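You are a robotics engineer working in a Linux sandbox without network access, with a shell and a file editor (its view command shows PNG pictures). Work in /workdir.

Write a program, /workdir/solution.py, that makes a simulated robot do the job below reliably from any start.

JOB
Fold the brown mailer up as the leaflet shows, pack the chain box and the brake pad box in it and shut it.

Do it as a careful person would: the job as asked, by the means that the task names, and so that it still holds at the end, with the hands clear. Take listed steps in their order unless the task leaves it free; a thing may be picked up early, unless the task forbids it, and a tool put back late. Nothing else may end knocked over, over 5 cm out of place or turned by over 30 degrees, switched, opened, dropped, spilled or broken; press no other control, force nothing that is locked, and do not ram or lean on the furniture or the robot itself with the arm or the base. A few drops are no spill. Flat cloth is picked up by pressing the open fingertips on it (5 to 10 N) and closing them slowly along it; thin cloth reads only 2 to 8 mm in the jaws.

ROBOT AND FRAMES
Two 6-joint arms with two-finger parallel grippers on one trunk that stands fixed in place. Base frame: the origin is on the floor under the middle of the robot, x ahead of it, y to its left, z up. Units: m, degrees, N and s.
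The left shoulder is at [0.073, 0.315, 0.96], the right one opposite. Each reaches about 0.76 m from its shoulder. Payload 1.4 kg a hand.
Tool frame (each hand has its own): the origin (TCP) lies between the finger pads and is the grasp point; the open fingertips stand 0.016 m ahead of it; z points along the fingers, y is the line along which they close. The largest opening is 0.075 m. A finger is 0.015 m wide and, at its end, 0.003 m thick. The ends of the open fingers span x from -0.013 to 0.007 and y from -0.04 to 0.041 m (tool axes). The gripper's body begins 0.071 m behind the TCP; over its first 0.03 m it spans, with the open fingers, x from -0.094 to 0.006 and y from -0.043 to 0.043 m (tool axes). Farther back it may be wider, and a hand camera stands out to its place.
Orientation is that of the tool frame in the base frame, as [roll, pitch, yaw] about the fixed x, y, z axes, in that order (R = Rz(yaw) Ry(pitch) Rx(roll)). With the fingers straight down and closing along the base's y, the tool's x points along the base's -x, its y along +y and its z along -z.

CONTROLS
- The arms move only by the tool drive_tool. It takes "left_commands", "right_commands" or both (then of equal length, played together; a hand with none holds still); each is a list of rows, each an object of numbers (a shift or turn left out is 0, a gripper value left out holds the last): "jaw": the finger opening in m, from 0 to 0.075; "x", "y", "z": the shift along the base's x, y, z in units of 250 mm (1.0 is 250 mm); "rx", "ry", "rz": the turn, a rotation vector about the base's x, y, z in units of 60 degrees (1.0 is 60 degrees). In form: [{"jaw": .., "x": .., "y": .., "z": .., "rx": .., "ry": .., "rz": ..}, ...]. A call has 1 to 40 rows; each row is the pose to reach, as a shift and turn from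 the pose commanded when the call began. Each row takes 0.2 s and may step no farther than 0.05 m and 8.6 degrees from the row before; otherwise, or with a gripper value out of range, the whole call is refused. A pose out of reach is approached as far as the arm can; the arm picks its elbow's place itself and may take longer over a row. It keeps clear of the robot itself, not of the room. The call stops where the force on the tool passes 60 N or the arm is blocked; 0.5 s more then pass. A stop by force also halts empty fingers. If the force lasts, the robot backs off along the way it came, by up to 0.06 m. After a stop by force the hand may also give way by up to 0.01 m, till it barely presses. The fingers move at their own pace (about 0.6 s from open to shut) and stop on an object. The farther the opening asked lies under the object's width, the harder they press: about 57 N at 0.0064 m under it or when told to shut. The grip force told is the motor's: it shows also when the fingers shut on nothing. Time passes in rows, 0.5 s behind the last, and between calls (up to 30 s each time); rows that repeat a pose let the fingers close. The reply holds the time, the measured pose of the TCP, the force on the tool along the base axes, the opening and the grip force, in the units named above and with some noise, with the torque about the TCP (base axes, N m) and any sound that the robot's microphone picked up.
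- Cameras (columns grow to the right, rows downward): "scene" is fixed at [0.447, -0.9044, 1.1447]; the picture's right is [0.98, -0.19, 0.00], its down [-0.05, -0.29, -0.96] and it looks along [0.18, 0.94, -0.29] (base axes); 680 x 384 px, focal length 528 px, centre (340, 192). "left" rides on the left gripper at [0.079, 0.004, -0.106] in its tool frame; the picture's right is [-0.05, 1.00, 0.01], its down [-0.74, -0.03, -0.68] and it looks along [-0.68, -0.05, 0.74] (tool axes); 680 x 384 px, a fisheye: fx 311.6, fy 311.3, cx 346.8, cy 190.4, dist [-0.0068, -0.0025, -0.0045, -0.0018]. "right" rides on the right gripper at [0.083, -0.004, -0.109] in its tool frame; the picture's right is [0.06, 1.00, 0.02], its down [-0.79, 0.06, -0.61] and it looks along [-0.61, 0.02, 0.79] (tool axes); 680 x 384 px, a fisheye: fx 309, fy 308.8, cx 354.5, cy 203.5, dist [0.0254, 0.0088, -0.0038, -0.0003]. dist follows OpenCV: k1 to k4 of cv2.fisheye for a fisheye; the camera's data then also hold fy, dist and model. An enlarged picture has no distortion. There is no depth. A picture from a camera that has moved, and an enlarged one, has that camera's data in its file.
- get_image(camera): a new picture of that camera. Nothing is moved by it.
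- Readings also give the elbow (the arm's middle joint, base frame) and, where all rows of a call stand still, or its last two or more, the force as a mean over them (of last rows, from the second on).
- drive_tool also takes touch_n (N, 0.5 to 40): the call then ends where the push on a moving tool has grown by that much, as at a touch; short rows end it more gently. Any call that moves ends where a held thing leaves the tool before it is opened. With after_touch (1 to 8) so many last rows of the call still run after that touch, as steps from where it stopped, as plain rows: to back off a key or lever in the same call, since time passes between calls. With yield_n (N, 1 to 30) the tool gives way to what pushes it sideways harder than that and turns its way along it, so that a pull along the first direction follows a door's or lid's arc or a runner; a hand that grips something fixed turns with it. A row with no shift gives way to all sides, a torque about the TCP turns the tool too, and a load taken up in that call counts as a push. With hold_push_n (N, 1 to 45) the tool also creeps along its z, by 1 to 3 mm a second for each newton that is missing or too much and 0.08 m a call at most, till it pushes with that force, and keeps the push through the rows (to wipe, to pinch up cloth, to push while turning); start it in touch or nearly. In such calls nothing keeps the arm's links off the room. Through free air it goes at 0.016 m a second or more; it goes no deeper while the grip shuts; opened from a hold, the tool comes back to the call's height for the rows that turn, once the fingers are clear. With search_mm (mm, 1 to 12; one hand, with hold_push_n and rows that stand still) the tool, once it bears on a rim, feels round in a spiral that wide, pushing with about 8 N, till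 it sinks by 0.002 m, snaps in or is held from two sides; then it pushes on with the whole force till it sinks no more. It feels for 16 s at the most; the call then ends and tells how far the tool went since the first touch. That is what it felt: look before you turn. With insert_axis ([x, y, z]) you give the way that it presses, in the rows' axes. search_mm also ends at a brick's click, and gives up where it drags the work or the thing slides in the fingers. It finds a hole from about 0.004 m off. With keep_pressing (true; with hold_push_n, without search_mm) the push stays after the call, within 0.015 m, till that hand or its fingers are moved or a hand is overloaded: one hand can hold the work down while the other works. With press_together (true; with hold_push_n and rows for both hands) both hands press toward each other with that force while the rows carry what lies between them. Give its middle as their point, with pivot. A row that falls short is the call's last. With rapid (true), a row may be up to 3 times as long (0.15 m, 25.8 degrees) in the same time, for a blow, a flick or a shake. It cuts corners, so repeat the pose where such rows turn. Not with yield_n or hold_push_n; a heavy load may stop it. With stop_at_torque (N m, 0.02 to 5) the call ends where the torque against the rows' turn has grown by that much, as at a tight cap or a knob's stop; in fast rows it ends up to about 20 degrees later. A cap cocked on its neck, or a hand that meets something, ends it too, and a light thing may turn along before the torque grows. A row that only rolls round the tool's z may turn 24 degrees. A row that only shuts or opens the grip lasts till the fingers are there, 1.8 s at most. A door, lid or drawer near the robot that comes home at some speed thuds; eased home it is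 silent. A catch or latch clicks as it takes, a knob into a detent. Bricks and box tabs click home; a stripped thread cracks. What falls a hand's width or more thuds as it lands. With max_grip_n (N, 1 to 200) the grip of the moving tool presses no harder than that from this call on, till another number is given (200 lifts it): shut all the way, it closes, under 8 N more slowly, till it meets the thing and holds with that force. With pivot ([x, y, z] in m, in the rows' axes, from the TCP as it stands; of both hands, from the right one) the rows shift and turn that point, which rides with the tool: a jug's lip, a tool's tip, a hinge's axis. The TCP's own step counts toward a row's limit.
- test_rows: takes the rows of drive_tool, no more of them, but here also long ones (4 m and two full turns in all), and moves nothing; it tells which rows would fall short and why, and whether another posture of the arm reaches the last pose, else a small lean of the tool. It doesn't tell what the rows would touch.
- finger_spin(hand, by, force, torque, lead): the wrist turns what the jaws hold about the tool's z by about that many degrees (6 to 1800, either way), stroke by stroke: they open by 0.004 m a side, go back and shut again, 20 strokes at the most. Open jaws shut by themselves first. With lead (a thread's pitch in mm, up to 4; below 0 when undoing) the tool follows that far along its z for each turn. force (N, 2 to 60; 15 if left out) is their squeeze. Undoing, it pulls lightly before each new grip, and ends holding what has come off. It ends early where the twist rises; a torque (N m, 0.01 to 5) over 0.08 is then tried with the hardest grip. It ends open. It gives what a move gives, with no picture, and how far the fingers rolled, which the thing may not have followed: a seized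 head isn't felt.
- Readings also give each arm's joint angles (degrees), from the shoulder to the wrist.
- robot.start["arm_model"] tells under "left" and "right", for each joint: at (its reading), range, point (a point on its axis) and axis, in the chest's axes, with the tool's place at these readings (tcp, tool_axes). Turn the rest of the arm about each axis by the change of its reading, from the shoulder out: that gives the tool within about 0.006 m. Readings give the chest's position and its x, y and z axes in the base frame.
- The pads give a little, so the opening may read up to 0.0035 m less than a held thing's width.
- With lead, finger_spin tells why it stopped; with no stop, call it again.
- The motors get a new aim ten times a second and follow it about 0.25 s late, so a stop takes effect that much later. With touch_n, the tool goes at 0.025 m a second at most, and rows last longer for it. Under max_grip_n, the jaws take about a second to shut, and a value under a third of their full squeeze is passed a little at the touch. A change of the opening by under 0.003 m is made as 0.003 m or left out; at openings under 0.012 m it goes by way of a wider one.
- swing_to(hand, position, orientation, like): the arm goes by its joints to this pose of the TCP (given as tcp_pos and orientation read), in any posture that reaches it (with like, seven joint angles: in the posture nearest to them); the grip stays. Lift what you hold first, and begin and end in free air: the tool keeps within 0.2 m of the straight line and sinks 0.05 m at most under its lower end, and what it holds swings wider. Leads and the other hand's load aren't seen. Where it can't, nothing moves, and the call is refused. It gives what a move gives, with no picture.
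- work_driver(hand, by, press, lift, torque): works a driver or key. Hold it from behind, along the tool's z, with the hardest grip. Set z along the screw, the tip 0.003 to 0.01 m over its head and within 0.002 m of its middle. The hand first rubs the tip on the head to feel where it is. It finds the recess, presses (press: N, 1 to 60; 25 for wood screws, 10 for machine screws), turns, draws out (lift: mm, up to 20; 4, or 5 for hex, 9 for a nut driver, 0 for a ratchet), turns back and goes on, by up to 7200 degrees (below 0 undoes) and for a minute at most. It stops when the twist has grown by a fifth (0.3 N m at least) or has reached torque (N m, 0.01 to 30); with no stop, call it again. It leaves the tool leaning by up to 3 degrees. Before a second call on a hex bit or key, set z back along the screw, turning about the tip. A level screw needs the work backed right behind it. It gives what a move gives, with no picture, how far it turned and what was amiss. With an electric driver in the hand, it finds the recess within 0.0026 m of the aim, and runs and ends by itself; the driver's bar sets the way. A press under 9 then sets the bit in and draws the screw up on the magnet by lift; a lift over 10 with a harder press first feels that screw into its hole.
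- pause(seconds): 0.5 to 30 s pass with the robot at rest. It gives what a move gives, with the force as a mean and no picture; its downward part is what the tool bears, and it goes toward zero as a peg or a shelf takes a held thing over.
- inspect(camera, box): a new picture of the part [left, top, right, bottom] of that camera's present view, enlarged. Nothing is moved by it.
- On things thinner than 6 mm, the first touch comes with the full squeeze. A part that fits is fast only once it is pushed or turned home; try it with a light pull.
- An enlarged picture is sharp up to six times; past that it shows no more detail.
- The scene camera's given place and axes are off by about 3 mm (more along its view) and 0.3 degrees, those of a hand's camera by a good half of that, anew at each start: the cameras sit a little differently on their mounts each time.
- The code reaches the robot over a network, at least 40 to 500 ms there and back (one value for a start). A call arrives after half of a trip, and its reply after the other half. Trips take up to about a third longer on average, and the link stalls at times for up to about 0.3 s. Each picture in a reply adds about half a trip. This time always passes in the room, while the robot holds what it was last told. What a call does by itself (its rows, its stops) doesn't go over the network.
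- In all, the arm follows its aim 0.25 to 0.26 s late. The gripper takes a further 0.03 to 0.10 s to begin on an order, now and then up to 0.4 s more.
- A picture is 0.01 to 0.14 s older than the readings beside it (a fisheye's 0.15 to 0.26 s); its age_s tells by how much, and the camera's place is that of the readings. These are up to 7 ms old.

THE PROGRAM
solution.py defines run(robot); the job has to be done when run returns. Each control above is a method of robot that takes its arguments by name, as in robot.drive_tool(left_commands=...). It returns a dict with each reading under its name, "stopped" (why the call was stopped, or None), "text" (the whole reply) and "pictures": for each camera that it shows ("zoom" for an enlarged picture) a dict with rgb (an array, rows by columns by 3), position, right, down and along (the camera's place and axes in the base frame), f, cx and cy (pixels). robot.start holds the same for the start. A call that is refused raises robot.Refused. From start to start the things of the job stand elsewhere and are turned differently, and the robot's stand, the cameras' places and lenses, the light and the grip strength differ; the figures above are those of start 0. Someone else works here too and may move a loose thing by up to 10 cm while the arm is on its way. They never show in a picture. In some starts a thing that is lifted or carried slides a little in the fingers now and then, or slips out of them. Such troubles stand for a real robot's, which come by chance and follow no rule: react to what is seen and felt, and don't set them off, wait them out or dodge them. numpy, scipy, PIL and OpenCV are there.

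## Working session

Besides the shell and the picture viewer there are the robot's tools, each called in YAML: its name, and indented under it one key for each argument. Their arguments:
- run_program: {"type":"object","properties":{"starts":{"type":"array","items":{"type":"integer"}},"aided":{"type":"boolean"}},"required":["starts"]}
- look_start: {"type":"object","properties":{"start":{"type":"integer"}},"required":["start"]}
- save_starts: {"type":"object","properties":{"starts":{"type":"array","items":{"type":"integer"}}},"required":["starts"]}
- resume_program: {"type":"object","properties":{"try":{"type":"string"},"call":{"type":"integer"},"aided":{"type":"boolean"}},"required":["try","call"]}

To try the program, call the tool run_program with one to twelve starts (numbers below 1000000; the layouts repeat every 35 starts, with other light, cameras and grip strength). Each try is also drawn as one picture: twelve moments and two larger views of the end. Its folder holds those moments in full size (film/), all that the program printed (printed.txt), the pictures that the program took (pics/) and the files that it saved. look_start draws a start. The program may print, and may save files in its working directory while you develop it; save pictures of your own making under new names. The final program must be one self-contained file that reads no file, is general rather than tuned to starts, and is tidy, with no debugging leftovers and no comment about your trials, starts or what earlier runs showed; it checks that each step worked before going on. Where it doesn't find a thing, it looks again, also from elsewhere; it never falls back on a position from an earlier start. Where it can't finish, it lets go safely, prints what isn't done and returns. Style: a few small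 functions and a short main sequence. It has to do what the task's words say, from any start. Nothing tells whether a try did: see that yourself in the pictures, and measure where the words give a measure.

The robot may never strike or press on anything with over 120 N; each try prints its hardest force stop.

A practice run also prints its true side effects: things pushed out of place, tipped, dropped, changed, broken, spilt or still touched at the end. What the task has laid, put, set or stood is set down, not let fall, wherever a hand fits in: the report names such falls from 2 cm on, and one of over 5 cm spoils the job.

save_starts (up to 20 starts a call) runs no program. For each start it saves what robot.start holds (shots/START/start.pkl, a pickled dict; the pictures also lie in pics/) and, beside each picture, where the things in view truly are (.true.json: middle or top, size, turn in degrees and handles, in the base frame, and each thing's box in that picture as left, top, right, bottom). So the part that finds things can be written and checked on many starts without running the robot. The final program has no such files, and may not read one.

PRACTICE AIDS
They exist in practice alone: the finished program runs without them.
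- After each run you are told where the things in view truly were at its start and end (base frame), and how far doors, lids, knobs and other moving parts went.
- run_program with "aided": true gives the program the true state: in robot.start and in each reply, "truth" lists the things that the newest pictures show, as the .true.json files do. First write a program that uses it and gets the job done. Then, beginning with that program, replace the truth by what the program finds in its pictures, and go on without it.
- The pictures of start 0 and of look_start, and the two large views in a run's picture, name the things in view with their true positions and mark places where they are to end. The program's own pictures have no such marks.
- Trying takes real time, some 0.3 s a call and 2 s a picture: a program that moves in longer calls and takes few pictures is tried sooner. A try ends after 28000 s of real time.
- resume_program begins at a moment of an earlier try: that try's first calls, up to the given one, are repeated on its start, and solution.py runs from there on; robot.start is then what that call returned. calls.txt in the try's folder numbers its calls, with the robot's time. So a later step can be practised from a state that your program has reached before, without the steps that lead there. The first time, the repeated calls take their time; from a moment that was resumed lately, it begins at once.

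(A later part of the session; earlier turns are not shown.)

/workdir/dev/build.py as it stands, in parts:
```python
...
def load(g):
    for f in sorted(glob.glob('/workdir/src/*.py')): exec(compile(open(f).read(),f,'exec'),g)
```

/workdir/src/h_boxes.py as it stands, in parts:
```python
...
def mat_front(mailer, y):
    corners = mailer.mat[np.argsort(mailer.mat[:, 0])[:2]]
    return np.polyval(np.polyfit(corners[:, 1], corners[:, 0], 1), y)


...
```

```bash
cd /workdir && cat src/k_lid.py src/l_main.py src/j_sides.py
```

```text
# ---------------------------------------------------------------- shutting the lid

def fold_wing(rig, mailer, side):
    """Swing a wing round with one fingertip; the other finger comes to back the lid."""
    def at(angle):
        tip = mailer.spot(WING[RIGHT], (122, 162, -2), {LID: np.interp(angle, (0, 20, 90), (0, 9, 0)), WING[RIGHT]: angle})
        rig.arms[side].jaw = jaw = 57 - tip[1] if angle > 90 else 43
        return tongs(mailer, side, tip + jaw / 2 * Y, 62)

    hold_down(rig, mailer, -side)
    approach(rig, mailer, side, at(-15), 43)
    mailer.hoped = {WING[side]: 93, LID: 0}
    for angle in (15, 40, 65, 90, 110, 125, 140, 152, 162):
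        rig.labour(side, [at(angle)], 6)
    rig.wait(12)
    for jaw in (35, 55, 75):
        rig.arms[side].jaw = jaw
        rig.ease(side, [tongs(mailer, side, (50, 59 - jaw / 2, 109), 62)], 4)
    withdraw(rig, mailer, side)
    withdraw(rig, mailer, -side)
    observe(rig, mailer, side, (60, 30, 110))
    return mailer.angles[WING[side]] > 80


def fold_flap(rig, mailer, side):
    """Pinch the tuck flap and turn it about its crease."""
    def at(lid, flap, y=231):
        return tongs(mailer, side, mailer.spot(FLAP, (20, y, 1.5), {BACK: 89, LID: lid, FLAP: flap}), 45, lid + flap)

    hold_down(rig, mailer, -side)
    approach(rig, mailer, side, at(mailer.angles[LID], mailer.angles[FLAP]), 50)
    mailer.hoped = {LID: -3, FLAP: 51}
    rig.grip(side, 0, 25)
    rig.arms[side].push = 3 * mailer.frame[:3, 1] - 8 * Z
    rig.trace({side: [at(-4, 10), at(-6, 30), at(-10, 60), at(-15, 91)]}, 3)
    rig.wait(20)
    rig.ease(side, [at(-8, 75), at(0, 52)], 3)
    rig.grip(side, 20)
    rig.trace({side: [at(0, 50, 295)]})
    withdraw(rig, mailer, side)
    withdraw(rig, mailer, -side)
    observe(rig, mailer, side, (60, 30, 130))
    return mailer.angles[FLAP] > 42


def tuck_flap(rig, mailer, side):
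    """With one finger on the flap and one on the lid, bend the flap on and bring it in behind the front wall.

    It is the flap's spring that keeps the lid shut, so the flap is bent no farther than it has to be.
    """
    arc = [tongs(mailer, side, mailer.spot(FLAP, (15, 264, -3), {LID: lid, FLAP: flap}) + 25 * Y, 45)
           for lid, flap in ((0, 30), (0, 48), (6, 55), (8, 65), (8, 77), (8, 90), (8, 102))]
    approach(rig, mailer, side, arc[0], 50, 130)
    rig.labour(side, arc[1:], 6)
    for lid in (18, 28, 36, 42, 46, 49, 51, 54, 57, 61, 66):
        angles = {LID: lid, FLAP: np.interp(lid, (36, 51), (106, 111))}
        front, back = mailer.spot(FLAP, (15, 261, -1), angles), mailer.spot(LID, (15, 183, -1), angles)
        rig.arms[side].jaw = norm(back - front)
        rig.labour(side, [tongs(mailer, side, (front + back) / 2, 45, bearing((back - front)[1:]))], 7)


def guide_flap(rig, mailer, side):
    """With the lid half shut, push the flap's edge back with a finger that then leads it in like a shoehorn."""
    def at(lid, flap, gap=0):
        lean = np.interp(lid + flap, (145, 175), (0, 22))
        edge = mailer.spot(FLAP, (-30, 277, 0), {LID: lid, FLAP: flap})
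        return tongs(mailer, side, edge - rot(X, lean) @ (0, 35 + gap, 14), 38, lean)

    approach(rig, mailer, side, at(53, 52, 15), 60)
    rig.labour(side, [at(53, flap) for flap in (52, 70, 85, 97, 105, 110, 111)] + [at(lid, 113) for lid in (56, 59, 62)], 7)


def shut_lid(rig, mailer, side):
    """One hand tucks the flap in; the other takes the lid over and presses it home."""
    if mailer.angles[LID] < 62:
        hold_down(rig, mailer, -side)
        mailer.hoped = {LID: 91, FLAP: 88}
        (tuck_flap if mailer.angles[LID] < 45 else guide_flap)(rig, mailer, side)
    arc = [tongs(mailer, -side, mailer.spot(LID, (62, 200, -3), {LID: angle}), 52) for angle in (45, 60, 68, 75, 82, 90)]
    approach(rig, mailer, -side, arc[0], 0, 110)
    mailer.hoped = {LID: 91, FLAP: 88}
    rig.labour(-side, arc[1:4], 6)
    if side in rig.came_in:
        rig.ease(side, [rig.arms[side].goal @ shift(z=-45)], 4)
        withdraw(rig, mailer, side)
    rig.labour(-side, arc[4:])
    rig.press({-side: -8 * Z})
    rig.wait(20)
    withdraw(rig, mailer, -side)
    rig.wait(5)
    observe(rig, mailer, side)
    return mailer.angles[LID] > 84


# ---------------------------------------------------------------- the job

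STEPS = [
    ('moving the chain box aside', clear_box, CHAIN),
    ('moving the brake pad box aside', clear_box, PADS),
    ('laying the blank square', square_blank),
    ('lifting a wing', lift_wing, RIGHT),
    ('bending the back wall', bend_back, RIGHT),
    ('raising the front wall', raise_front, RIGHT),
    ('raising the back wall', raise_back, LEFT),
    *(('folding the ' + ear[side], fold_ear, side, ear) for side in (LEFT, RIGHT) for ear in (BACK_EAR, FRONT_EAR)),
    *(('locking the ' + INNER[side], lock_side, side) for side in (RIGHT, LEFT)),
    ('packing the chain box', pack_box, CHAIN, CARD),
    ('packing the brake pad box', pack_box, PADS, CARD + BOX_SIZE[CHAIN][2]),
    *(('folding the ' + WING[side], fold_wing, side) for side in (LEFT, RIGHT)),
    ('folding the tuck flap', fold_flap, RIGHT),
    ('shutting the lid', shut_lid, RIGHT),
]


def let_go(rig, mailer):
    """Set a held box back where it lay and take the hands clear, the holding one last."""
    for side, arm in sorted(rig.arms.items(), key=lambda entry: -entry[1].push[2]):
        with suppress(Trouble, rig.robot.Refused):
            if arm.opening > arm.jaw + 35:
                rig.reach({side: arm.pickup}, 0, max(25, arm.goal[2, 3]))
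                rig.grip(side, 75)
            withdraw(rig, mailer, side)
            rig.rise(side)


def attempt(rig, mailer, what, step, *arguments):
    """Repeat a step until it is seen to have worked."""
    for again in range(4):
        try:
            if mailer.hoped or again and any(mailer.angles.values()):
                observe(rig, mailer, LEFT if 'left' in what else RIGHT)
            if mailer.angles[BACK] > 70 and mailer.angles[LID] < 15 and (abs(way_home(mailer)) > (25, 35, 12)).any():
                square_tray(rig, mailer)
            if step(rig, mailer, *arguments):
                return
            reason = 'it did not come out right'
        except (Trouble, rig.robot.Refused) as trouble:
            reason = trouble
            let_go(rig, mailer)
    let_go(rig, mailer)
    raise Trouble('%s failed: %s' % (what, reason))


def run(robot):
    rig, steps = Rig(robot), list(STEPS)
    try:
        mailer = survey(rig)[0]
        while steps:
            attempt(rig, mailer, *steps[0])
            del steps[0]
    except (Trouble, robot.Refused) as trouble:
        print('Stopped: %s. Not done: %s.' % (trouble, ', '.join(step[0] for step in steps)))
# ---------------------------------------------------------------- the ears and the side walls

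def fold_ear(rig, mailer, side, ear):
    def at(angle, out=0):
        flat_point = 129, way * np.interp(angle, (10, 60, 145), (66, 73, 64)), np.interp(angle, (0, 70), (-6, -4))
        point = mailer.spot(ear[RIGHT], flat_point, {ear[RIGHT]: angle, wall: np.interp(angle, (0, 30), (84, 88))})
        if wall == BACK:
            return mailer.hand(side, point + out * X, -90, 53, np.interp(angle, (-15, 35, 145), (-10, -45, -60)))
        return mailer.hand(side, point + out * X, 0, 44, np.interp(angle, (0, 100), (-45, 0)))

    wall, way = (BACK, 1) if ear is BACK_EAR else (FRONT, -1)
    hold_down(rig, mailer, -side)
    approach(rig, mailer, side, at(-28, 35), 0)
    mailer.hoped = {ear[side]: 82}
    if not mailer.locked(wall):
        mailer.angles[wall] = 78  # it gives way a little
    rig.labour(side, [at(angle) for angle in (-28, -10, 10, 35, 60, 85, 110, 130, 146)], 5)
    rig.wait(12)
    rig.ease(side, [at(125), at(105), at(85), at(50), at(35, 45)])
    observe(rig, mailer, side, (50, 30 - 40 * way, 30))
    return mailer.angles[ear[side]] > 68


def square_walls(rig, mailer, side):
    """Push the front wall upright again, and the back wall by the bent wing, turning that back out of the way."""
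    def wing(x, wall, angle):
        point = mailer.spot(WING[RIGHT], (x, 160, CARD / 2), {BACK: wall, LID: 0, WING[RIGHT]: angle})
        return mailer.hand(side, point, -angle, 35, -angle)

    hold_down(rig, mailer, -side)
    push = [mailer.hand(side, (75, y, 45), 0, 44, -45) for y in (-85, -57, -85)]
    approach(rig, mailer, side, push[0], 0)
    rig.trace({side: push[1:2]}, 4)
    rig.trace({side: push[2:]}, 4)
    bent = np.clip(mailer.angles[WING[side]], 0, 18)
    approach(rig, mailer, side, wing(160, 80, bent), 60)
    rig.trace({side: [wing(106, 80, bent)]})
    mailer.hoped = {FRONT: 85, BACK: 84, WING[side]: 3}
    rig.grip(side, 0)
    rig.trace({side: [wing(106, 89, -1.2 * bent)]}, 2)
    rig.wait(5)
    rig.trace({side: [wing(106, 90, 0)]}, 2)
    rig.grip(side, 50)
    rig.trace({side: [wing(165, 86, 0)]}, 20)


def strip_gap(mailer, side):
    return mailer.spot(INNER[side], (223.4 * side, 0, 0))[2]


def lift_strip(rig, mailer, side):
    """Push a finger's pad against a side strip's end and bend the strip up, so that a finger fits under it."""
    def at(angle, radius):
        return finger(mailer, side, (156.3, 0, -0.5) + radius * rot(Y, -angle) @ X, np.clip(angle - 14, 10, 44), 14, 40)

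    hold_down(rig, mailer, -side)
    approach(rig, mailer, side, at(0, 72), 40)
    mailer.hoped.update({OUTER[side]: 1, RIM[side]: 18, INNER[side]: 4})
    rig.trace({side: [at(0, 67)]}, 1.5)
    push_against(rig, mailer, side, -9, 3)
    rig.trace({side: [at(13, 67), at(26, 68)]}, 2)
    for angle in range(36, 67 if strip_gap(mailer, side) < 4 else 87, 10):
        rig.arms[side].push = -6 * mailer.frame[:3, :3] @ (rot(Y, 28 - angle) @ X * (side, 1, 1))
        rig.trace({side: [at(angle, 70)]}, 3)
    rig.ease(side, [at(45, 70), at(20, 95)])
    push_against(rig, mailer, side, 0)


def roll_in(rig, mailer, side):
    """Raise the outer wall from under the strip's end; one finger then holds it while the other rolls the rest in."""
    def under(angle):
        point = (93.3, -10, 0) + (77 + angle / 15) * rot(Y, -angle) @ X
        jaw = np.interp(angle, (35, 80), (0, 43))
        return jaw, finger(mailer, side, point, np.interp(angle, (4, 70), (53, 60)), 25, -jaw)

    def astride(z, lean, jaw=26):
        return jaw, finger(mailer, side, (96.5, -10, z), lean, 25, jaw)

    arm = rig.arms[side]
    roll = [*map(astride, (58, 57, 56, 54, 50, 41, 32, 22), (60, 45, 30, 15, 0, 0, 0, 0))]
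    approach(rig, mailer, side, finger(mailer, side, (240, -10, 6), 53, 25), 0)
    rig.trace({side: [under(4)[1]]})
    # Creasing the wall's top swings the ears in under the inner wall: back off for them to spring out again.
    for stroke in ([*map(under, range(8, 93, 12)), astride(54, 60, 32), *roll[:5]], roll[1:]):
        arm.push = 0 * Z
        for arm.jaw, target in stroke:
            rig.labour(side, [target], 8)
            if arm.lag[2] < -16:
                raise Trouble('the %s is caught on an ear' % INNER[side])
    rig.ease(side, [finger(mailer, side, (85, -10, 22), 13, 25)])
    withdraw(rig, mailer, -side)
    rig.trace({side: [finger(mailer, side, (89, -10, 22), 0, 25)]})


def seat_tabs(rig, side):
    """Squeeze the rolled wall until its tabs have crept over the floor to their slots, then pull it down into them."""
    arm, rig.clicks = rig.arms[side], 0
    for _ in range(6):
        rig.grip(side, 0)
        rig.wait(6)
        if arm.opening < 11:
            break
        rig.grip(side, 34)
    if not 6 < arm.opening < 11:
        raise Trouble('the %s did not roll in' % INNER[side])
    rig.press({side: -35 * Z})
    for force in (200, 35, 25, 18, 12):
        if rig.clicks < 2:
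            rig.grip(side, 0, force)
            rig.wait(2)
    return rig.clicks >= 2


def lock_side(rig, mailer, side):
    """Roll a side strip in over the ears and see that it stays."""
    if not all(mailer.angles[ear[side]] > 68 or fold_ear(rig, mailer, side, ear) for ear in (BACK_EAR, FRONT_EAR)):
        return False
    if not mailer.locked(FRONT):
        square_walls(rig, mailer, side)
    if strip_gap(mailer, side) < 13:
        lift_strip(rig, mailer, side)
    observe(rig, mailer, side, (130, 0, 0))
    if strip_gap(mailer, side) < 13:
        return False
    hold_down(rig, mailer, -side)
    mailer.hoped = {OUTER[side]: 52, RIM[side]: 46, INNER[side]: 35}  # where it springs to unless it locks
    roll_in(rig, mailer, side)
    if seat_tabs(rig, side):
        locked = FRONT, BACK, *(part[side] for part in (FRONT_EAR, BACK_EAR, OUTER, RIM, INNER))
        mailer.angles, mailer.hoped = {**mailer.angles, **dict.fromkeys(locked, 90)}, {}
    observe(rig, mailer, side)
    return mailer.locked(INNER[side])
```

```bash
cd /workdir && cat src/i_walls.py; cat dev/harness.py dev/off.py; cat solution.py; cat dev/stub.py; ls dev
```

```text
# ---------------------------------------------------------------- the front and back walls

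def behind_wall(mailer, wall, angle, x, radius, under):
    return mailer.spot(wall, (x, (54 + radius) * PANELS[wall][2][1], -under), {FLOOR: 0, wall: angle})


def lift_wing(rig, mailer, side):
    """Push a finger's pad against a wing's edge and bend it up, so that a finger fits under it."""
    def edge(angle, gap=0):
        return finger(mailer, side, mailer.spot(WING[RIGHT], (135.4 + gap, 175, -0.5), {WING[RIGHT]: angle}), 8, 30, 40)

    inward = -side * mailer.frame[:3, 0]
    hold_down(rig, mailer, -side, (45, 170))
    approach(rig, mailer, side, edge(0, 5), 40)
    mailer.hoped = {WING[side]: 22}
    rig.press({side: -4 * Z})
    rig.arms[side].push = 11 * inward - 3 * Z
    rig.trace({side: [edge(0)]}, 1)
    rig.arms[side].push = 11 * inward
    rig.trace({side: [edge(15), edge(28)]}, 4)
    rig.arms[side].push = 7 * inward
    rig.trace({side: [edge(42)]}, 4)
    rig.ease(side, [edge(30), edge(25, 15)], 4)
    observe(rig, mailer, side, (70, 80, 0))
    return mailer.angles[WING[side]] > 10


def bend_back(rig, mailer, side):
    """Slide one finger in under a wing and bend the back wall part way up by the lid."""
    hold_down(rig, mailer, -side, (10, -5))
    approach(rig, mailer, side, finger(mailer, side, (146, 172, 4), 64, 25, 72), 72, 40)
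    rig.trace({side: [finger(mailer, side, (92, 166, 5), 64, 25, 72)]})
    arc = [finger(mailer, side, behind_wall(mailer, BACK, angle, x, 108, under), lean, slant, 72)
           for angle, x, under, lean, slant in ((4, 80, 0, 66, 25), (8, 66, 5, 68, 25), (16, 60, 7, 72, 20),
                                                (30, 60, 9, 76, 15), (48, 60, 10, 76, 15), (66, 60, 10, 76, 15),
                                                (84, 60, 10, 76, 15), (30, 175, 9, 76, 15))]
    mailer.hoped = {BACK: 34, WING[side]: 15}
    rig.labour(side, arc[:7], 8)
    rig.ease(side, arc[5:2:-1] + arc[7:])
    observe(rig, mailer, side, (50, 60, 30))
    return mailer.angles[BACK] > 26


def tip_up(rig, mailer, side):
    """Press the bent-up lid down on the mat: the blank rocks over, and the front wall stands clear of the mat."""
    arc = [finger(mailer, side, behind_wall(mailer, BACK, part * mailer.angles[BACK], 122, 112, -3), 0, 34, 72)
           for part in (1.5, 1, 0.6, 0.3)]
    withdraw(rig, mailer, -side)
    approach(rig, mailer, side, arc[0], 72, 130)
    mailer.hoped = {FLOOR: mailer.angles[BACK]}
    rig.trace({side: arc}, 6)
    rig.wait(2)
    rig.trace({side: arc[::-1]})
    observe(rig, mailer, side)
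    if mailer.angles[FLOOR] < 10:
        raise Trouble('the blank did not rock over')


def raise_front(rig, mailer, side):
    """Crease the front wall far past upright and hold it there, as the card springs back."""
    enough = 80 if mailer.angles[FRONT] < 65 else 70
    if mailer.angles[FRONT] < 20:
        tip_up(rig, mailer, side)
    arc = [mailer.hand(side, behind_wall(mailer, FRONT, angle, 45, np.interp(angle, (10, 70), (42, 47)), np.interp(angle, (10, 30, 90), (5, 12, 3))),
                       0, 42, np.interp(angle, (50, 130), (-65, -25)))
           for angle in (10, 25, 40, 55, 70, 85, 100, 115, 130, 143, 148, 148)]
    approach(rig, mailer, side, shift(*20 * Z - 18 * mailer.frame[:3, 1]) @ arc[0], 0, 130)
    rig.trace({side: arc[:1]})
    press_on(rig, mailer, -side, tongs(mailer, -side, (-10, 33, CARD + 0.5), 35), 22)
    mailer.angles[FLOOR], mailer.hoped = 0, {FRONT: 85, FRONT_EAR[LEFT]: -7, FRONT_EAR[RIGHT]: -7}
    rig.labour(side, arc, 10)
    rig.wait(20)
    rig.ease(side, arc[:3:-1])
    hold_down(rig, mailer, side, (204, 0))
    return mailer.angles[FRONT] > enough


def raise_back(rig, mailer, side):
    """Crease the back wall likewise, by the lid, holding the blank by a side strip."""
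    def at(angle, x=None):
        radius, under = np.interp(angle, (115, 143), (105, 70)), np.interp(angle, (45, 90, 140), (14, 10, 5))
        point = behind_wall(mailer, BACK, angle, x or np.interp(angle, (85, 130), (60, 30)), radius, under)
        lean, slant = np.interp(angle, (18, 40, 85, 130), (66, 72, 72, 55)), np.interp(angle, (20, 70), (25, 12))
        return finger(mailer, side, point, lean, slant)

    hold_down(rig, mailer, -side, (204, 0))
    start = min(mailer.angles[BACK] - 5, 70)
    approach(rig, mailer, side, at(start, 175), 0)
    mailer.hoped = {BACK: 85, WING[-side]: 10}
    rig.labour(side, map(at, (*np.linspace(start, 130, 8), 143, 148, 148)), 10)
    rig.wait(20)
    rig.ease(side, [*map(at, range(145, 54, -15)), at(55, 175)])
    observe(rig, mailer, side)
    return mailer.angles[BACK] > (82.5 if start < 70 else 77)


import sys,pickle,time,glob,os,copy
sys.path.insert(0,'/workdir/dev');import build;build.load(globals())
np.set_printoptions(precision=1,suppress=True,linewidth=220)
SHORT=lambda n:''.join(w[0] for w in n.replace('brown mailer ','').split())
class H: old={}
def autotrace(name,r):
    if not getattr(H,'m',None) or not hasattr(H,'G'): return
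    fr=sys._getframe(2);st=[]
    while fr:
        n=fr.f_code.co_name
        if n not in('call','play','g','<lambda>','<module>','_run_code','_run_module_as_main','run'): st.append(n)
        fr=fr.f_back
    old=H.old;ch=[]
    new={SHORT(n):t['now'] for n,t in H.truth.items() if 'now' in t}
    if 'brown mailer' in H.truth:
        p=true_place();new['tilt']=H.truth['brown mailer'].get('tilt',0)
        if abs(p-old.get('M',0)).max()>1.6: old['M']=p;ch.append(f'M{p.round().astype(int)}')
    for k,v in new.items():
        if abs(v-old.get(k,0))>1.5: old[k]=v;ch.append(f'{k}={v:.0f}')
    F=inv(H.m.frame);hs=[]
    if 'left_joint angles' in r:
        for a in H.rig.arms.values():
            a.read(r);P=(F@a.hand)[:3,3]
            if norm(np.r_[P,a.opening]-old.get(a.name,0))>1:
                old[a.name]=np.r_[P,a.opening];hs.append(f"{a.name[0].upper()}{P.round().astype(int)} e{(F@(a.hand-a.goal))[:3,3].round().astype(int)} p{(F[:3,:3]@a.load).round().astype(int)} w{a.opening:.0f}")
    with open('trace.txt','a') as f: f.write(re.sub(r' +',' ',f"#{H.n} {'/'.join(st[::-1][-3:])} {' '.join(hs)} | {' '.join(ch)}\n").replace('[ ','[').replace(' p[0 0 0]',''))
def autock(r):
    if not getattr(H,'m',None) or not hasattr(H,'G') or 'left_joint angles' not in r: return
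    for a in H.rig.arms.values(): a.read(r)
    key=np.r_[H.t,H.rig.arms[LEFT].joints,H.rig.arms[RIGHT].joints]
    d={k:v for k,v in H.rig.__dict__.items() if k!='robot'}
    with open('ck.pkl','ab') as f: pickle.dump((key,d,H.m,{k:getattr(H,k,None) for k in('n','G','scene','z0','extra','old','step')}),f)
def stream(f):
    with open(f,'rb') as g:
        while g.peek(1): yield pickle.load(g)
class Proxy:
    def __init__(s,robot): s._r=robot; s.start=robot.start; s.Refused=robot.Refused; H.n=0; H.last=robot.start; H.truth={}; H.shots=0;s.note(robot.start)
    def note(s,r):
        if 'time_s' in r: H.t=r['time_s']
        H.truth={t['name'].replace('lid wing','wing'):t for t in r.get('truth',[])}
    def __getattr__(s,name):
        f=getattr(s._r,name)
        def g(**kw):
            r=f(**kw); H.n+=1; H.last=r; s.note(r); autotrace(name,r); autock(r)
            if name in('drive_tool','pause','swing_to'):
                extra=[l for l in r['text'].split('\n') if not l.startswith(('left_','right_','chest','time_s','left joints','right joints','stops so far')) and l.strip()]
                if extra: open('trace.txt','a').write(f'#{H.n} x >> '+' | '.join(extra)[:160]+'\n');note(f'  >>#{H.n} '+' | '.join(extra)[:200].replace('leant on something, up to','leant').replace('out of reach, approached as far as the arm can','OOR'))
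            return r
        return g
_look=Rig.look
def look(self,side):
    v=_look(self,side);v.n=H.n
    m=getattr(H,'m',None)
    pickle.dump(dict(pic=v.picture,arm=v.arm,truth=H.truth,old=dict(H.old),G=getattr(H,'G',None),m=m,ask=getattr(H,'ask',None),step=getattr(H,'step',-1),by=sys._getframe(1).f_code.co_name),open(f'v{H.n:04d}.pkl','wb'))
    return v
Rig.look=look
def tpose(t): return lying(*1000*np.array(t['centre'][:2]),t['yaw'])
def flat(T): return np.r_[T[:2,3],bearing(T[:,0])]
def true_place(name='brown mailer'):
    return flat(H.G@tpose(H.truth[name]))
def sync(m=None,angles=True):
    m=m or H.m
    if 'brown mailer' in H.truth: m.place=true_place()
    for n,t in H.truth.items():
        k=n.replace('brown mailer ','')
        if angles and k in m.angles and 'now' in t: m.angles[k]=t['now']
def state():
    out=''
    if 'brown mailer' in H.truth: out=f"M{flat(inv(H.m.frame)@lying(*true_place()))}"+(f" tilt{H.truth['brown mailer']['tilt']}" if H.truth['brown mailer'].get('tilt') else '')
    return out+' '+' '.join(f"{SHORT(n)}={t['now']:.0f}" for n,t in sorted(H.truth.items()) if abs(t.get('now',0))>.5)
def log(msg,*sides):
    F=inv(H.m.frame);o=[]
    for s in sides:
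        a=H.rig.arms[s];o.append(f"{a.name[0]}{(F@a.hand)[:3,3]} e{(F@(a.hand-a.goal))[:3,3]} F{(F[:3,:3]@a.force).round().astype(int)} w{a.opening:.1f}")
    print(f'#{H.n} {msg}',*o,state())
def mark(name): print(f'CK {name} call {H.n} t={H.t}')
def begin(robot):
    p=Proxy(robot)
    if robot.start['time_s']>1:
        rig=Rig.__new__(Rig);rig.robot=p;H.rig=rig
        key=np.r_[H.t,np.array(robot.start['left_joint angles'])[JOINTS],np.array(robot.start['right_joint angles'])[JOINTS]]
        C=[pickle.load(open(f,'rb')) for f in glob.glob('/workdir/ck/*.pkl') if abs(float(os.path.basename(f).split('_')[0])-H.t)<20]
        for f in sorted(glob.glob('/workdir/runs/*/ck.pkl'))[::-1]:
            if any(norm(c[0]-key)<.2 for c in C): break
            C+=[c for c in stream(f) if abs(c[0][0]-H.t)<5]
        k,d,H.m,h=min(C[::-1],key=lambda c:norm(c[0]-key));print('resume mismatch',norm(k-key).round(2))
        rig.__dict__.update(d)
        for a,b in h.items(): setattr(H,a,b)
        N=[int(l.split()[0]) for f in sorted(glob.glob('/workdir/runs/*/calls.txt')) for l in open(f) if l.split()[1:2]==[f'{H.t:.1f}'] and abs(int(l.split()[0])-H.n)<4]
        if N: H.n=N[-1]
        for a in rig.arms.values():
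            if not hasattr(a,'push'): a.push=a.load=np.zeros(3)
        return rig,H.m
    rig=H.rig=Rig(p);H.scene={k:v for k,v in robot.start['pictures']['scene'].items() if k!='rgb'};H.m=None
    m,sights=survey(rig);H.m=m;H.sights=sights;H.G=np.eye(4);H.z0=740
    if 'brown mailer' in H.truth: H.G=m.frame@inv(tpose(H.truth['brown mailer']));H.z0=1000*H.truth['brown mailer']['foot_top_z'][0]
    E=np.array([(m.frame@c@inv(v.arm.mount)-v.placed(v.arm.errors)@inv(v.arm.mount))[:3,3] for v,c,w in sights])
    note('survey',len(sights),m.place,'res',E.std(0).round(2).tolist(),'G',flat(H.G),'cpu',round(time.process_time()))
    return rig,m
def save(im,msg=''):
    im=np.ascontiguousarray(im[...,::-1]).astype('uint8'); cv2.putText(im,f'{H.shots} {msg}',(5,20),0,.6,(0,255,255),2); cv2.imwrite(f's{H.shots:03d}.png',im); H.shots+=1
def shot(msg='',P=(0,20,50),half=150):
    sc=H.scene;d=(carry(inv(H.G)@H.m.frame,P)+H.z0*Z)/1000-sc['position'];z=d@sc['along'];u=sc['cx']+sc['f']*(d@sc['right'])/z;v=sc['cy']+sc['f']*(d@sc['down'])/z;w=sc['f']*half/1000/z
    save(H.rig.robot.inspect(camera='scene',box=[u-w,v-w,u+w,v+w])['pictures']['zoom']['rgb'],msg)
def peek(side,msg=''): save(H.rig.look(side).picture['rgb'],msg)
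import re
def row_to(side,T):
    arm=H.rig.arms[side];q,mg=arm.solve(T,arm.aim);tcp=arm.chain(q)[0]@inv(TIPS);b=arm.order@inv(TIPS)
    return dict(zip(('x','y','z','rx','ry','rz','jaw'),map(float,(*(tcp-b)[:3,3]/250,*untwist(tcp@inv(b))[3:]/60,min(arm.jaw,75)/1000))))
def probe(side,T):
    t=H.rig.robot.test_rows(**{H.rig.arms[side].name+'_commands':[row_to(side,T)]})['text']
    k=re.search(r'short by ([\d.]+) m',t)
    return (1000*float(k.group(1)) if k else 0),t
def zoom(side,P,half=40,msg=''):
    v=_look(H.rig,side);W=carry(H.m.frame,P);u=v.pixels(W);w=310*half/norm(W-v.camera[:3,3])
    save(H.rig.robot.inspect(camera=v.arm.name,box=[u[0]-w*1.7,u[1]-w,u[0]+w*1.7,u[1]+w])['pictures']['zoom']['rgb'],msg)
def ang(*names): return [next((t['now'] for n,t in H.truth.items() if SHORT(n)==k and 'now' in t),np.nan) for k in names]
def tab(msg,s='r'):
    a=ang(s+'ow',s+'wt',s+'iw');p=H.m.spot(INNER[1],(226.3,0,1.5),dict(zip((OUTER[1],RIM[1],INNER[1]),np.nan_to_num(a))))
    print(H.n,msg,a,ang('fw','bw'),f'tab {p[0]:.2f} {p[2]:.2f}')

def note(*a):
    with open('log.txt','a') as f: print(*a,file=f)
def true_angle(n): return H.truth.get('brown mailer '+n,{}).get('now',H.old.get(SHORT(n),0)) if n!=FLOOR else H.old.get('tilt',0)
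_observe=observe
def observe(rig,m,side,*a,**k):
    expected=dict(m.hoped);H.ask=(H.n,expected);n0=H.n;err=''
    try: _observe(rig,m,side,*a,**k)
    except Trouble as e:
        if not H.cheat: note('  observe failed');raise
        err='FAILED';m.angles.update(expected);m.hoped={}
    if 'brown mailer' in H.truth:
        loose=[n for n,v in m.angles.items() if v%90 or n in expected]
        note(f'  #{H.n} see{(m.place-true_place()).round(1)}',*[f'{SHORT(n)}={m.angles[n]:.0f}/{true_angle(n):.0f}' for n in loose],err)
        if H.cheat:
            if not true_angle(FLOOR): m.place=true_place()
            for n in loose: m.angles[n]=true_angle(n)+1e-3
def go(robot,until=99,cheat=False,tries=2,first=None):
    rig,m=begin(robot);H.cheat=cheat;m.__dict__.setdefault('hoped',{})
    for i in range(first if first is not None else getattr(H,'step',None) or 0,min(until,len(STEPS))):
        what,step,*args=STEPS[i];H.step=i;autock(H.last);note(f'S{i} @{H.n} {what}');H.tries=0
        def logged(*a):
            H.tries+=1
            if H.tries>max(tries,4*(i<3)): raise StopIteration
            try: ok=step(*a)
            except (Trouble,rig.robot.Refused) as e: note(f'  trouble @{H.n}',str(e)[:150]);shot(f'S{i}');raise
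            if not ok and step is not square_blank: note(f'  not done @{H.n}',m.place,state());shot(f'S{i}')
            return ok
        try: attempt(rig,m,what,logged,*args)
        except (Trouble,StopIteration) as e: print(f'FAILED S{i} {what} @{H.n}',e);return
    H.step=i+1;autock(H.last);print(f'reached S{i+1} @{H.n}')
def layout(robot):
    return min([int(d.split("/")[-2]) for d in glob.glob("/workdir/shots/*/start.pkl")],key=lambda n:norm(np.subtract(pickle.load(open(f'/workdir/shots/{n}/start.pkl','rb'))['pictures']['scene']['position'],robot.start['pictures']['scene']['position'])))
def sabotage(name,old,new):
    """the first call of a function runs with a changed source"""
    good=globals()[name];s=re.search(r'^def '+name+r'\(.*?(?=^\S)',build.source(),re.S|re.M)[0];assert old in s
    g={};exec(s.replace(old,new),globals(),g);used=[]
    def once(*a):
        if used: return good(*a)
        used.append(1);note('  SABOTAGE',name);return g[name](*a)
    globals()[name]=once
    STEPS[:]=[(w,once if f is good else f,*a) for w,f,*a in STEPS]
import sys,pickle,time,glob,os;sys.path.insert(0,'/workdir/dev');import build;build.load(globals())
np.set_printoptions(precision=2,suppress=True,linewidth=220)
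def load_views(run,arms=None,pat='v*'):
    st=int(run.split('start')[1])
    if arms is None:
        s=pickle.load(open(f'/workdir/shots/{st%35}/start.pkl','rb'));arms={k:Arm(s,k) for k in (LEFT,RIGHT)}
    V=[]
    for f in sorted(glob.glob(f'/workdir/runs/{run}/{pat}.pkl')):
        d=pickle.load(open(f,'rb'));a=arms[d['side']];p=d['pic'];a.joints=d['hands'][d['side']][2]
        a.reading=d.get('reading',from_axes([p['right'],p['down'],p['along']],p['position'])@inv(a.mount))
        v=View(p,a);v.d=d;v.n=int(os.path.basename(f)[1:5]);V.append(v)
    return arms,V
def sheet(ims,c=2,k=1,f='/tmp/s.png'):
    ims=[np.ascontiguousarray(i).astype('uint8') for i in ims]
    while len(ims)%c: ims.append(ims[0]*0)
    im=np.vstack([np.hstack(ims[i:i+c]) for i in range(0,len(ims),c)])[...,::-1]
    cv2.imwrite(f,cv2.resize(im,None,fx=k,fy=k,interpolation=cv2.INTER_AREA))
def dots(im,u,col=(255,0,0),r=1):
    im=np.ascontiguousarray(im).copy()
    for p in u:
        if abs(p).max()<3000: cv2.circle(im,tuple(np.round(p).astype(int).tolist()),r,col,-1)
    return im
import json
def truth(s):
    T={}
    for f in glob.glob(f'/workdir/shots/{s}/pics/*.true.json'):
        d=json.load(open(f))
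        for t in (d if isinstance(d,list) else d.get('things',d)): T[t['name']]=t
    return T
def lv(run,a=0,b=9999,by=None):
    V=[]
    for f in sorted(glob.glob(f'/workdir/runs/{run}/v*.pkl')):
        n=int(os.path.basename(f)[1:5])
        if a<=n<=b:
            d=pickle.load(open(f,'rb'))
            v=View(d['pic'],d['arm']);v.d=d;v.n=n;v.run=f.split('/')[-2];V.append(v)
    return V
def tplace(v,name='brown mailer'):
    t=v.d['truth'].get(name)
    if t: T=v.d['G']@lying(*1000*np.array(t['centre'][:2]),t['yaw']);return np.r_[T[:2,3],bearing(T[:,0])]
def label(im,t): im=np.ascontiguousarray(im).astype('uint8');cv2.putText(im,str(t),(5,22),0,.7,(255,255,0),2);return im
def overlay(v,*ms):
    im=np.ascontiguousarray(255*(v.picture['rgb']/255)**.7).astype('uint8')
    for m,c in zip(ms,[(255,0,0),(0,0,255)]):
        P=m.seams()[:,0];im=dots(im,v.pixels(carry(m.frame,P[in_sight(m,v.camera[:3,3],P)])),c)
    return im
SH=lambda n:''.join(w[0] for w in n.split())
def tmailer(v):
    m=v.d['m'];p=tplace(v);A={n:v.d['truth'].get('brown mailer '+n,{}).get('now',v.d['old'].get(SH(n),0)) for n in PANELS};A[FLOOR]=v.d['old'].get('tilt',0)
    return Mailer(p if p is not None else v.d['old']['M'],m.mat,A)
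import sys;sys.path.insert(0,'/workdir/dev')
from harness import *
def run(robot):
    n=layout(robot) if robot else 0
    if n in (47,49,50): sabotage('tuck_flap','(106, 111)','(100, 84)')
    go(robot,cheat=False,tries=4)
import sys;sys.path.insert(0,'/workdir/dev')
from harness import *
def run(robot): go(robot,cheat=False,tries=3)
__pycache__
boxb.py
build.py
cal1.pkl
cal13.pkl
cal24.pkl
cal27.pkl
calfit.py
chk.py
dry.py
ed.py
exp_cal.py
fit.py
frontb.py
harness.py
kin0.py
lab.py
lg
lidb.py
lidc.py
off.py
packb.py
replay.py
scan.py
scan2.py
seq_walls.py
sheet.py
st
stub.py
t.py
tr
vis0.py
```

```bash
cd /workdir && head -40 runs/082_start41/log.txt; ls runs/082_start41 | head -30; cat dev/replay.py
```

```text
survey 20 [365.1 172.9 -53.7] res [0.48, 0.69, 0.48] G [-9.1  0.2  0.3] cpu 10
S0 @64 moving the chain box aside
S1 @70 moving the brake pad box aside
  trouble @88 a place is out of reach for the right hand
S2 @93 laying the blank square
S3 @297 lifting a wing
  trouble @298 a place is out of reach for the left hand
  trouble @303 a place is out of reach for the left hand
  trouble @308 a place is out of reach for the left hand
  trouble @313 a place is out of reach for the left hand
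calls.txt
ck.pkl
film
film.png
log.txt
pics
printed.txt
s000.png
s001.png
s002.png
s003.png
s004.png
solution.py
trace.txt
v0006.pkl
v0009.pkl
v0012.pkl
v0015.pkl
v0018.pkl
v0021.pkl
v0024.pkl
v0027.pkl
v0030.pkl
v0033.pkl
v0037.pkl
v0040.pkl
v0043.pkl
v0046.pkl
v0049.pkl
v0052.pkl
from off import *
def raw(run):
    """views of an unaided run, with the arms calibrated from its survey pictures"""
    st=int(run.split('start')[1]);s=pickle.load(open(f'/workdir/shots/{st}/start.pkl','rb'));arms={k:Arm(s,k) for k in (LEFT,RIGHT)}
    M={k:a.mount for k,a in arms.items()};V=[];sights=[];place=None
    for f in sorted(glob.glob(f'/workdir/runs/{run}/pics/*t.png'))[2:]:
        p={k:np.array(v) if isinstance(v,list) else v for k,v in json.load(open(f[:-3]+'json')).items()};p['rgb']=cv2.imread(f)[...,::-1].copy()
        a=arms[LEFT if 'left' in f else RIGHT];a.reading=from_axes([p['right'],p['down'],p['along']],p['position'])@inv(M[a.side])
        e=a.errors;a.errors=0*e;a.joints=a.solve(a.reading)[0];a.errors=e
        v=View(p,a);v.n=int(os.path.basename(f)[:3]);V.append(v);k=sum(w.arm is a for w in V)
        if len(V)<=20:
            if k==1: g=search_blank(v);place=g if place is None else place;sg=sight_blank(v,inv(lying(*g))@v.camera,4);a.mat_tint=v.mat_tint
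            else: sg=sight_blank(v,inv(lying(*place))@v.camera,6 if k<5 else 2)
            if sg: sights.append((v,*sg));place=calibrate(arms,place,sights)
            if k==10: align_camera(a,[w for w,*_ in sights if w.arm is a]);place=calibrate(arms,place,sights)
    return {v.n:v for v in V},place
```

```bash
cd /workdir/dev && python - <<'E'
from off import *
for run in sorted(glob.glob('/workdir/runs/0[78]*')):
    fs=sorted(glob.glob(run+'/v*.pkl'))
    if len(fs)<22 or not fs[0].endswith(('v0005.pkl','v0006.pkl','v0007.pkl')): continue
    d=pickle.load(open(fs[21],'rb'))
    if d['m'] is None: continue
    m=d['m'];r=cv2.minAreaRect(np.float32(m.mat))
    print(run.split('/')[-1],np.round(r[0]),np.round(r[1]),round(r[2],1),'front',[round(mat_front(m,y)) for y in (-340,0,360)])
E
```

```text
070_start0 [640. 112.] [488. 584.] -0.0 front [396, 396, 396]
070_start31 [462. -96.] [594. 497.] 84.3 front [188, 222, 258]
070_start7 [539. -83.] [594. 495.] 85.1 front [269, 298, 329]
071_start0 [640. 114.] [580. 488.] 90.0 front [396, 396, 396]
071_start31 [463. -97.] [591. 495.] 84.3 front [190, 224, 260]
071_start7 [540. -84.] [593. 494.] 85.2 front [270, 299, 329]
072_start0 [640. 114.] [488. 580.] -0.0 front [396, 396, 396]
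072_start13 [486.  85.] [493. 595.] 2.7 front [259, 243, 226]
072_start24 [591.  26.] [578. 481.] 82.6 front [301, 345, 392]
072_start31 [460. -97.] [594. 493.] 85.0 front [192, 221, 253]
072_start7 [540. -83.] [594. 494.] 85.1 front [270, 299, 329]
073_start0 [640. 114.] [488. 580.] -0.0 front [396, 396, 396]
073_start13 [485.  85.] [493. 594.] 2.9 front [260, 243, 225]
073_start31 [463. -97.] [589. 498.] 83.7 front [186, 224, 264]
075_start0 [640. 114.] [488. 580.] -0.0 front [396, 396, 396]
075_start13 [485.  85.] [494. 594.] 2.9 front [260, 243, 225]
075_start24 [589.  26.] [577. 481.] 82.5 front [298, 343, 391]
075_start31 [462. -96.] [592. 495.] 84.6 front [190, 223, 257]
075_start7 [539. -83.] [594. 494.] 85.2 front [270, 298, 328]
076_start0 [640. 113.] [492. 583.] 0.5 front [398, 394, 391]
076_start13 [485.  86.] [494. 593.] 2.9 front [260, 242, 224]
076_start24 [591.  26.] [578. 480.] 82.2 front [299, 345, 394]
076_start31 [461. -97.] [594. 494.] 84.8 front [191, 222, 255]
076_start7 [539. -83.] [594. 495.] 85.1 front [269, 298, 329]
077_start11 [548.  -5.] [594. 492.] 84.0 front [265, 301, 339]
077_start12 [586.  57.] [491. 580.] 3.9 front [367, 344, 320]
077_start14 [470. -89.] [588. 485.] 87.6 front [217, 231, 246]
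077_start2 [533.  58.] [490. 588.] 5.0 front [321, 292, 260]
077_start3 [499. 145.] [484. 586.] 6.7 front [312, 272, 229]
077_start4 [603. -11.] [585. 484.] 87.2 front [345, 362, 379]
077_start5 [531.  19.] [587. 492.] 86.7 front [263, 283, 304]
077_start6 [462.  98.] [484. 572.] -0.0 front [220, 220, 220]
077_start8 [575.  78.] [476. 583.] 0.9 front [343, 338, 332]
078_start12 [588.  59.] [489. 579.] 3.2 front [366, 347, 326]
078_start15 [519. -63.] [575. 487.] 86.8 front [260, 279, 299]
078_start16 [406. 182.] [252. 300.] 90.0 front [256, 256, 256]
078_start17 [582.   3.] [575. 478.] 88.8 front [336, 343, 350]
078_start18 [542.   7.] [494. 581.] 2.9 front [312, 295, 276]
078_start19 [559.  34.] [490. 600.] 2.9 front [333, 316, 297]
078_start20 [497. -28.] [483. 587.] 3.7 front [275, 253, 229]
078_start21 [504. -34.] [488. 596.] -0.0 front [260, 260, 260]
078_start22 [527. -15.] [590. 494.] 86.6 front [261, 281, 302]
078_start3 [499. 144.] [482. 590.] 7.4 front [319, 275, 228]
078_start8 [575.  77.] [476. 587.] 0.8 front [343, 338, 333]
079_start12 [586.  57.] [491. 579.] 4.0 front [368, 344, 318]
079_start16 [406. 182.] [252. 300.] 90.0 front [256, 256, 256]
079_start18 [542.   6.] [493. 580.] 3.0 front [313, 295, 276]
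079_start23 [525.  -7.] [487. 583.] 6.0 front [315, 279, 241]
079_start25 [536.  80.] [489. 588.] 2.2 front [307, 294, 281]
079_start26 [600.  19.] [474. 587.] 2.4 front [378, 364, 349]
079_start27 [483.  60.] [491. 581.] 2.8 front [257, 240, 223]
079_start28 [ 472. -103.] [583. 485.] 86.4 front [214, 236, 258]
079_start3 [498. 144.] [483. 586.] 7.0 front [314, 272, 228]
079_start8 [575.  78.] [475. 584.] 0.8 front [343, 338, 333]
082_start32 [572. 100.] [584. 480.] 90.0 front [332, 332, 332]
082_start34 [584. -14.] [490. 572.] 5.5 front [369, 336, 302]
082_start41 [604. 100.] [560. 208.] 90.0 front [500, 500, 500]
082_start42 [537. -85.] [588. 490.] 85.7 front [273, 298, 325]
082_start43 [576.  72.] [480. 596.] 0.9 front [343, 338, 332]
082_start44 [488.  77.] [491. 600.] 4.5 front [275, 248, 219]
082_start45 [462.  46.] [488. 579.] 3.7 front [243, 221, 198]
082_start47 [587.  60.] [488. 583.] 3.8 front [369, 346, 322]
082_start48 [484.  88.] [490. 605.] 3.1 front [262, 244, 224]
082_start49 [469. -91.] [593. 489.] 88.1 front [216, 227, 239]
082_start50 [519. -63.] [586. 490.] 86.2 front [255, 277, 301]
```

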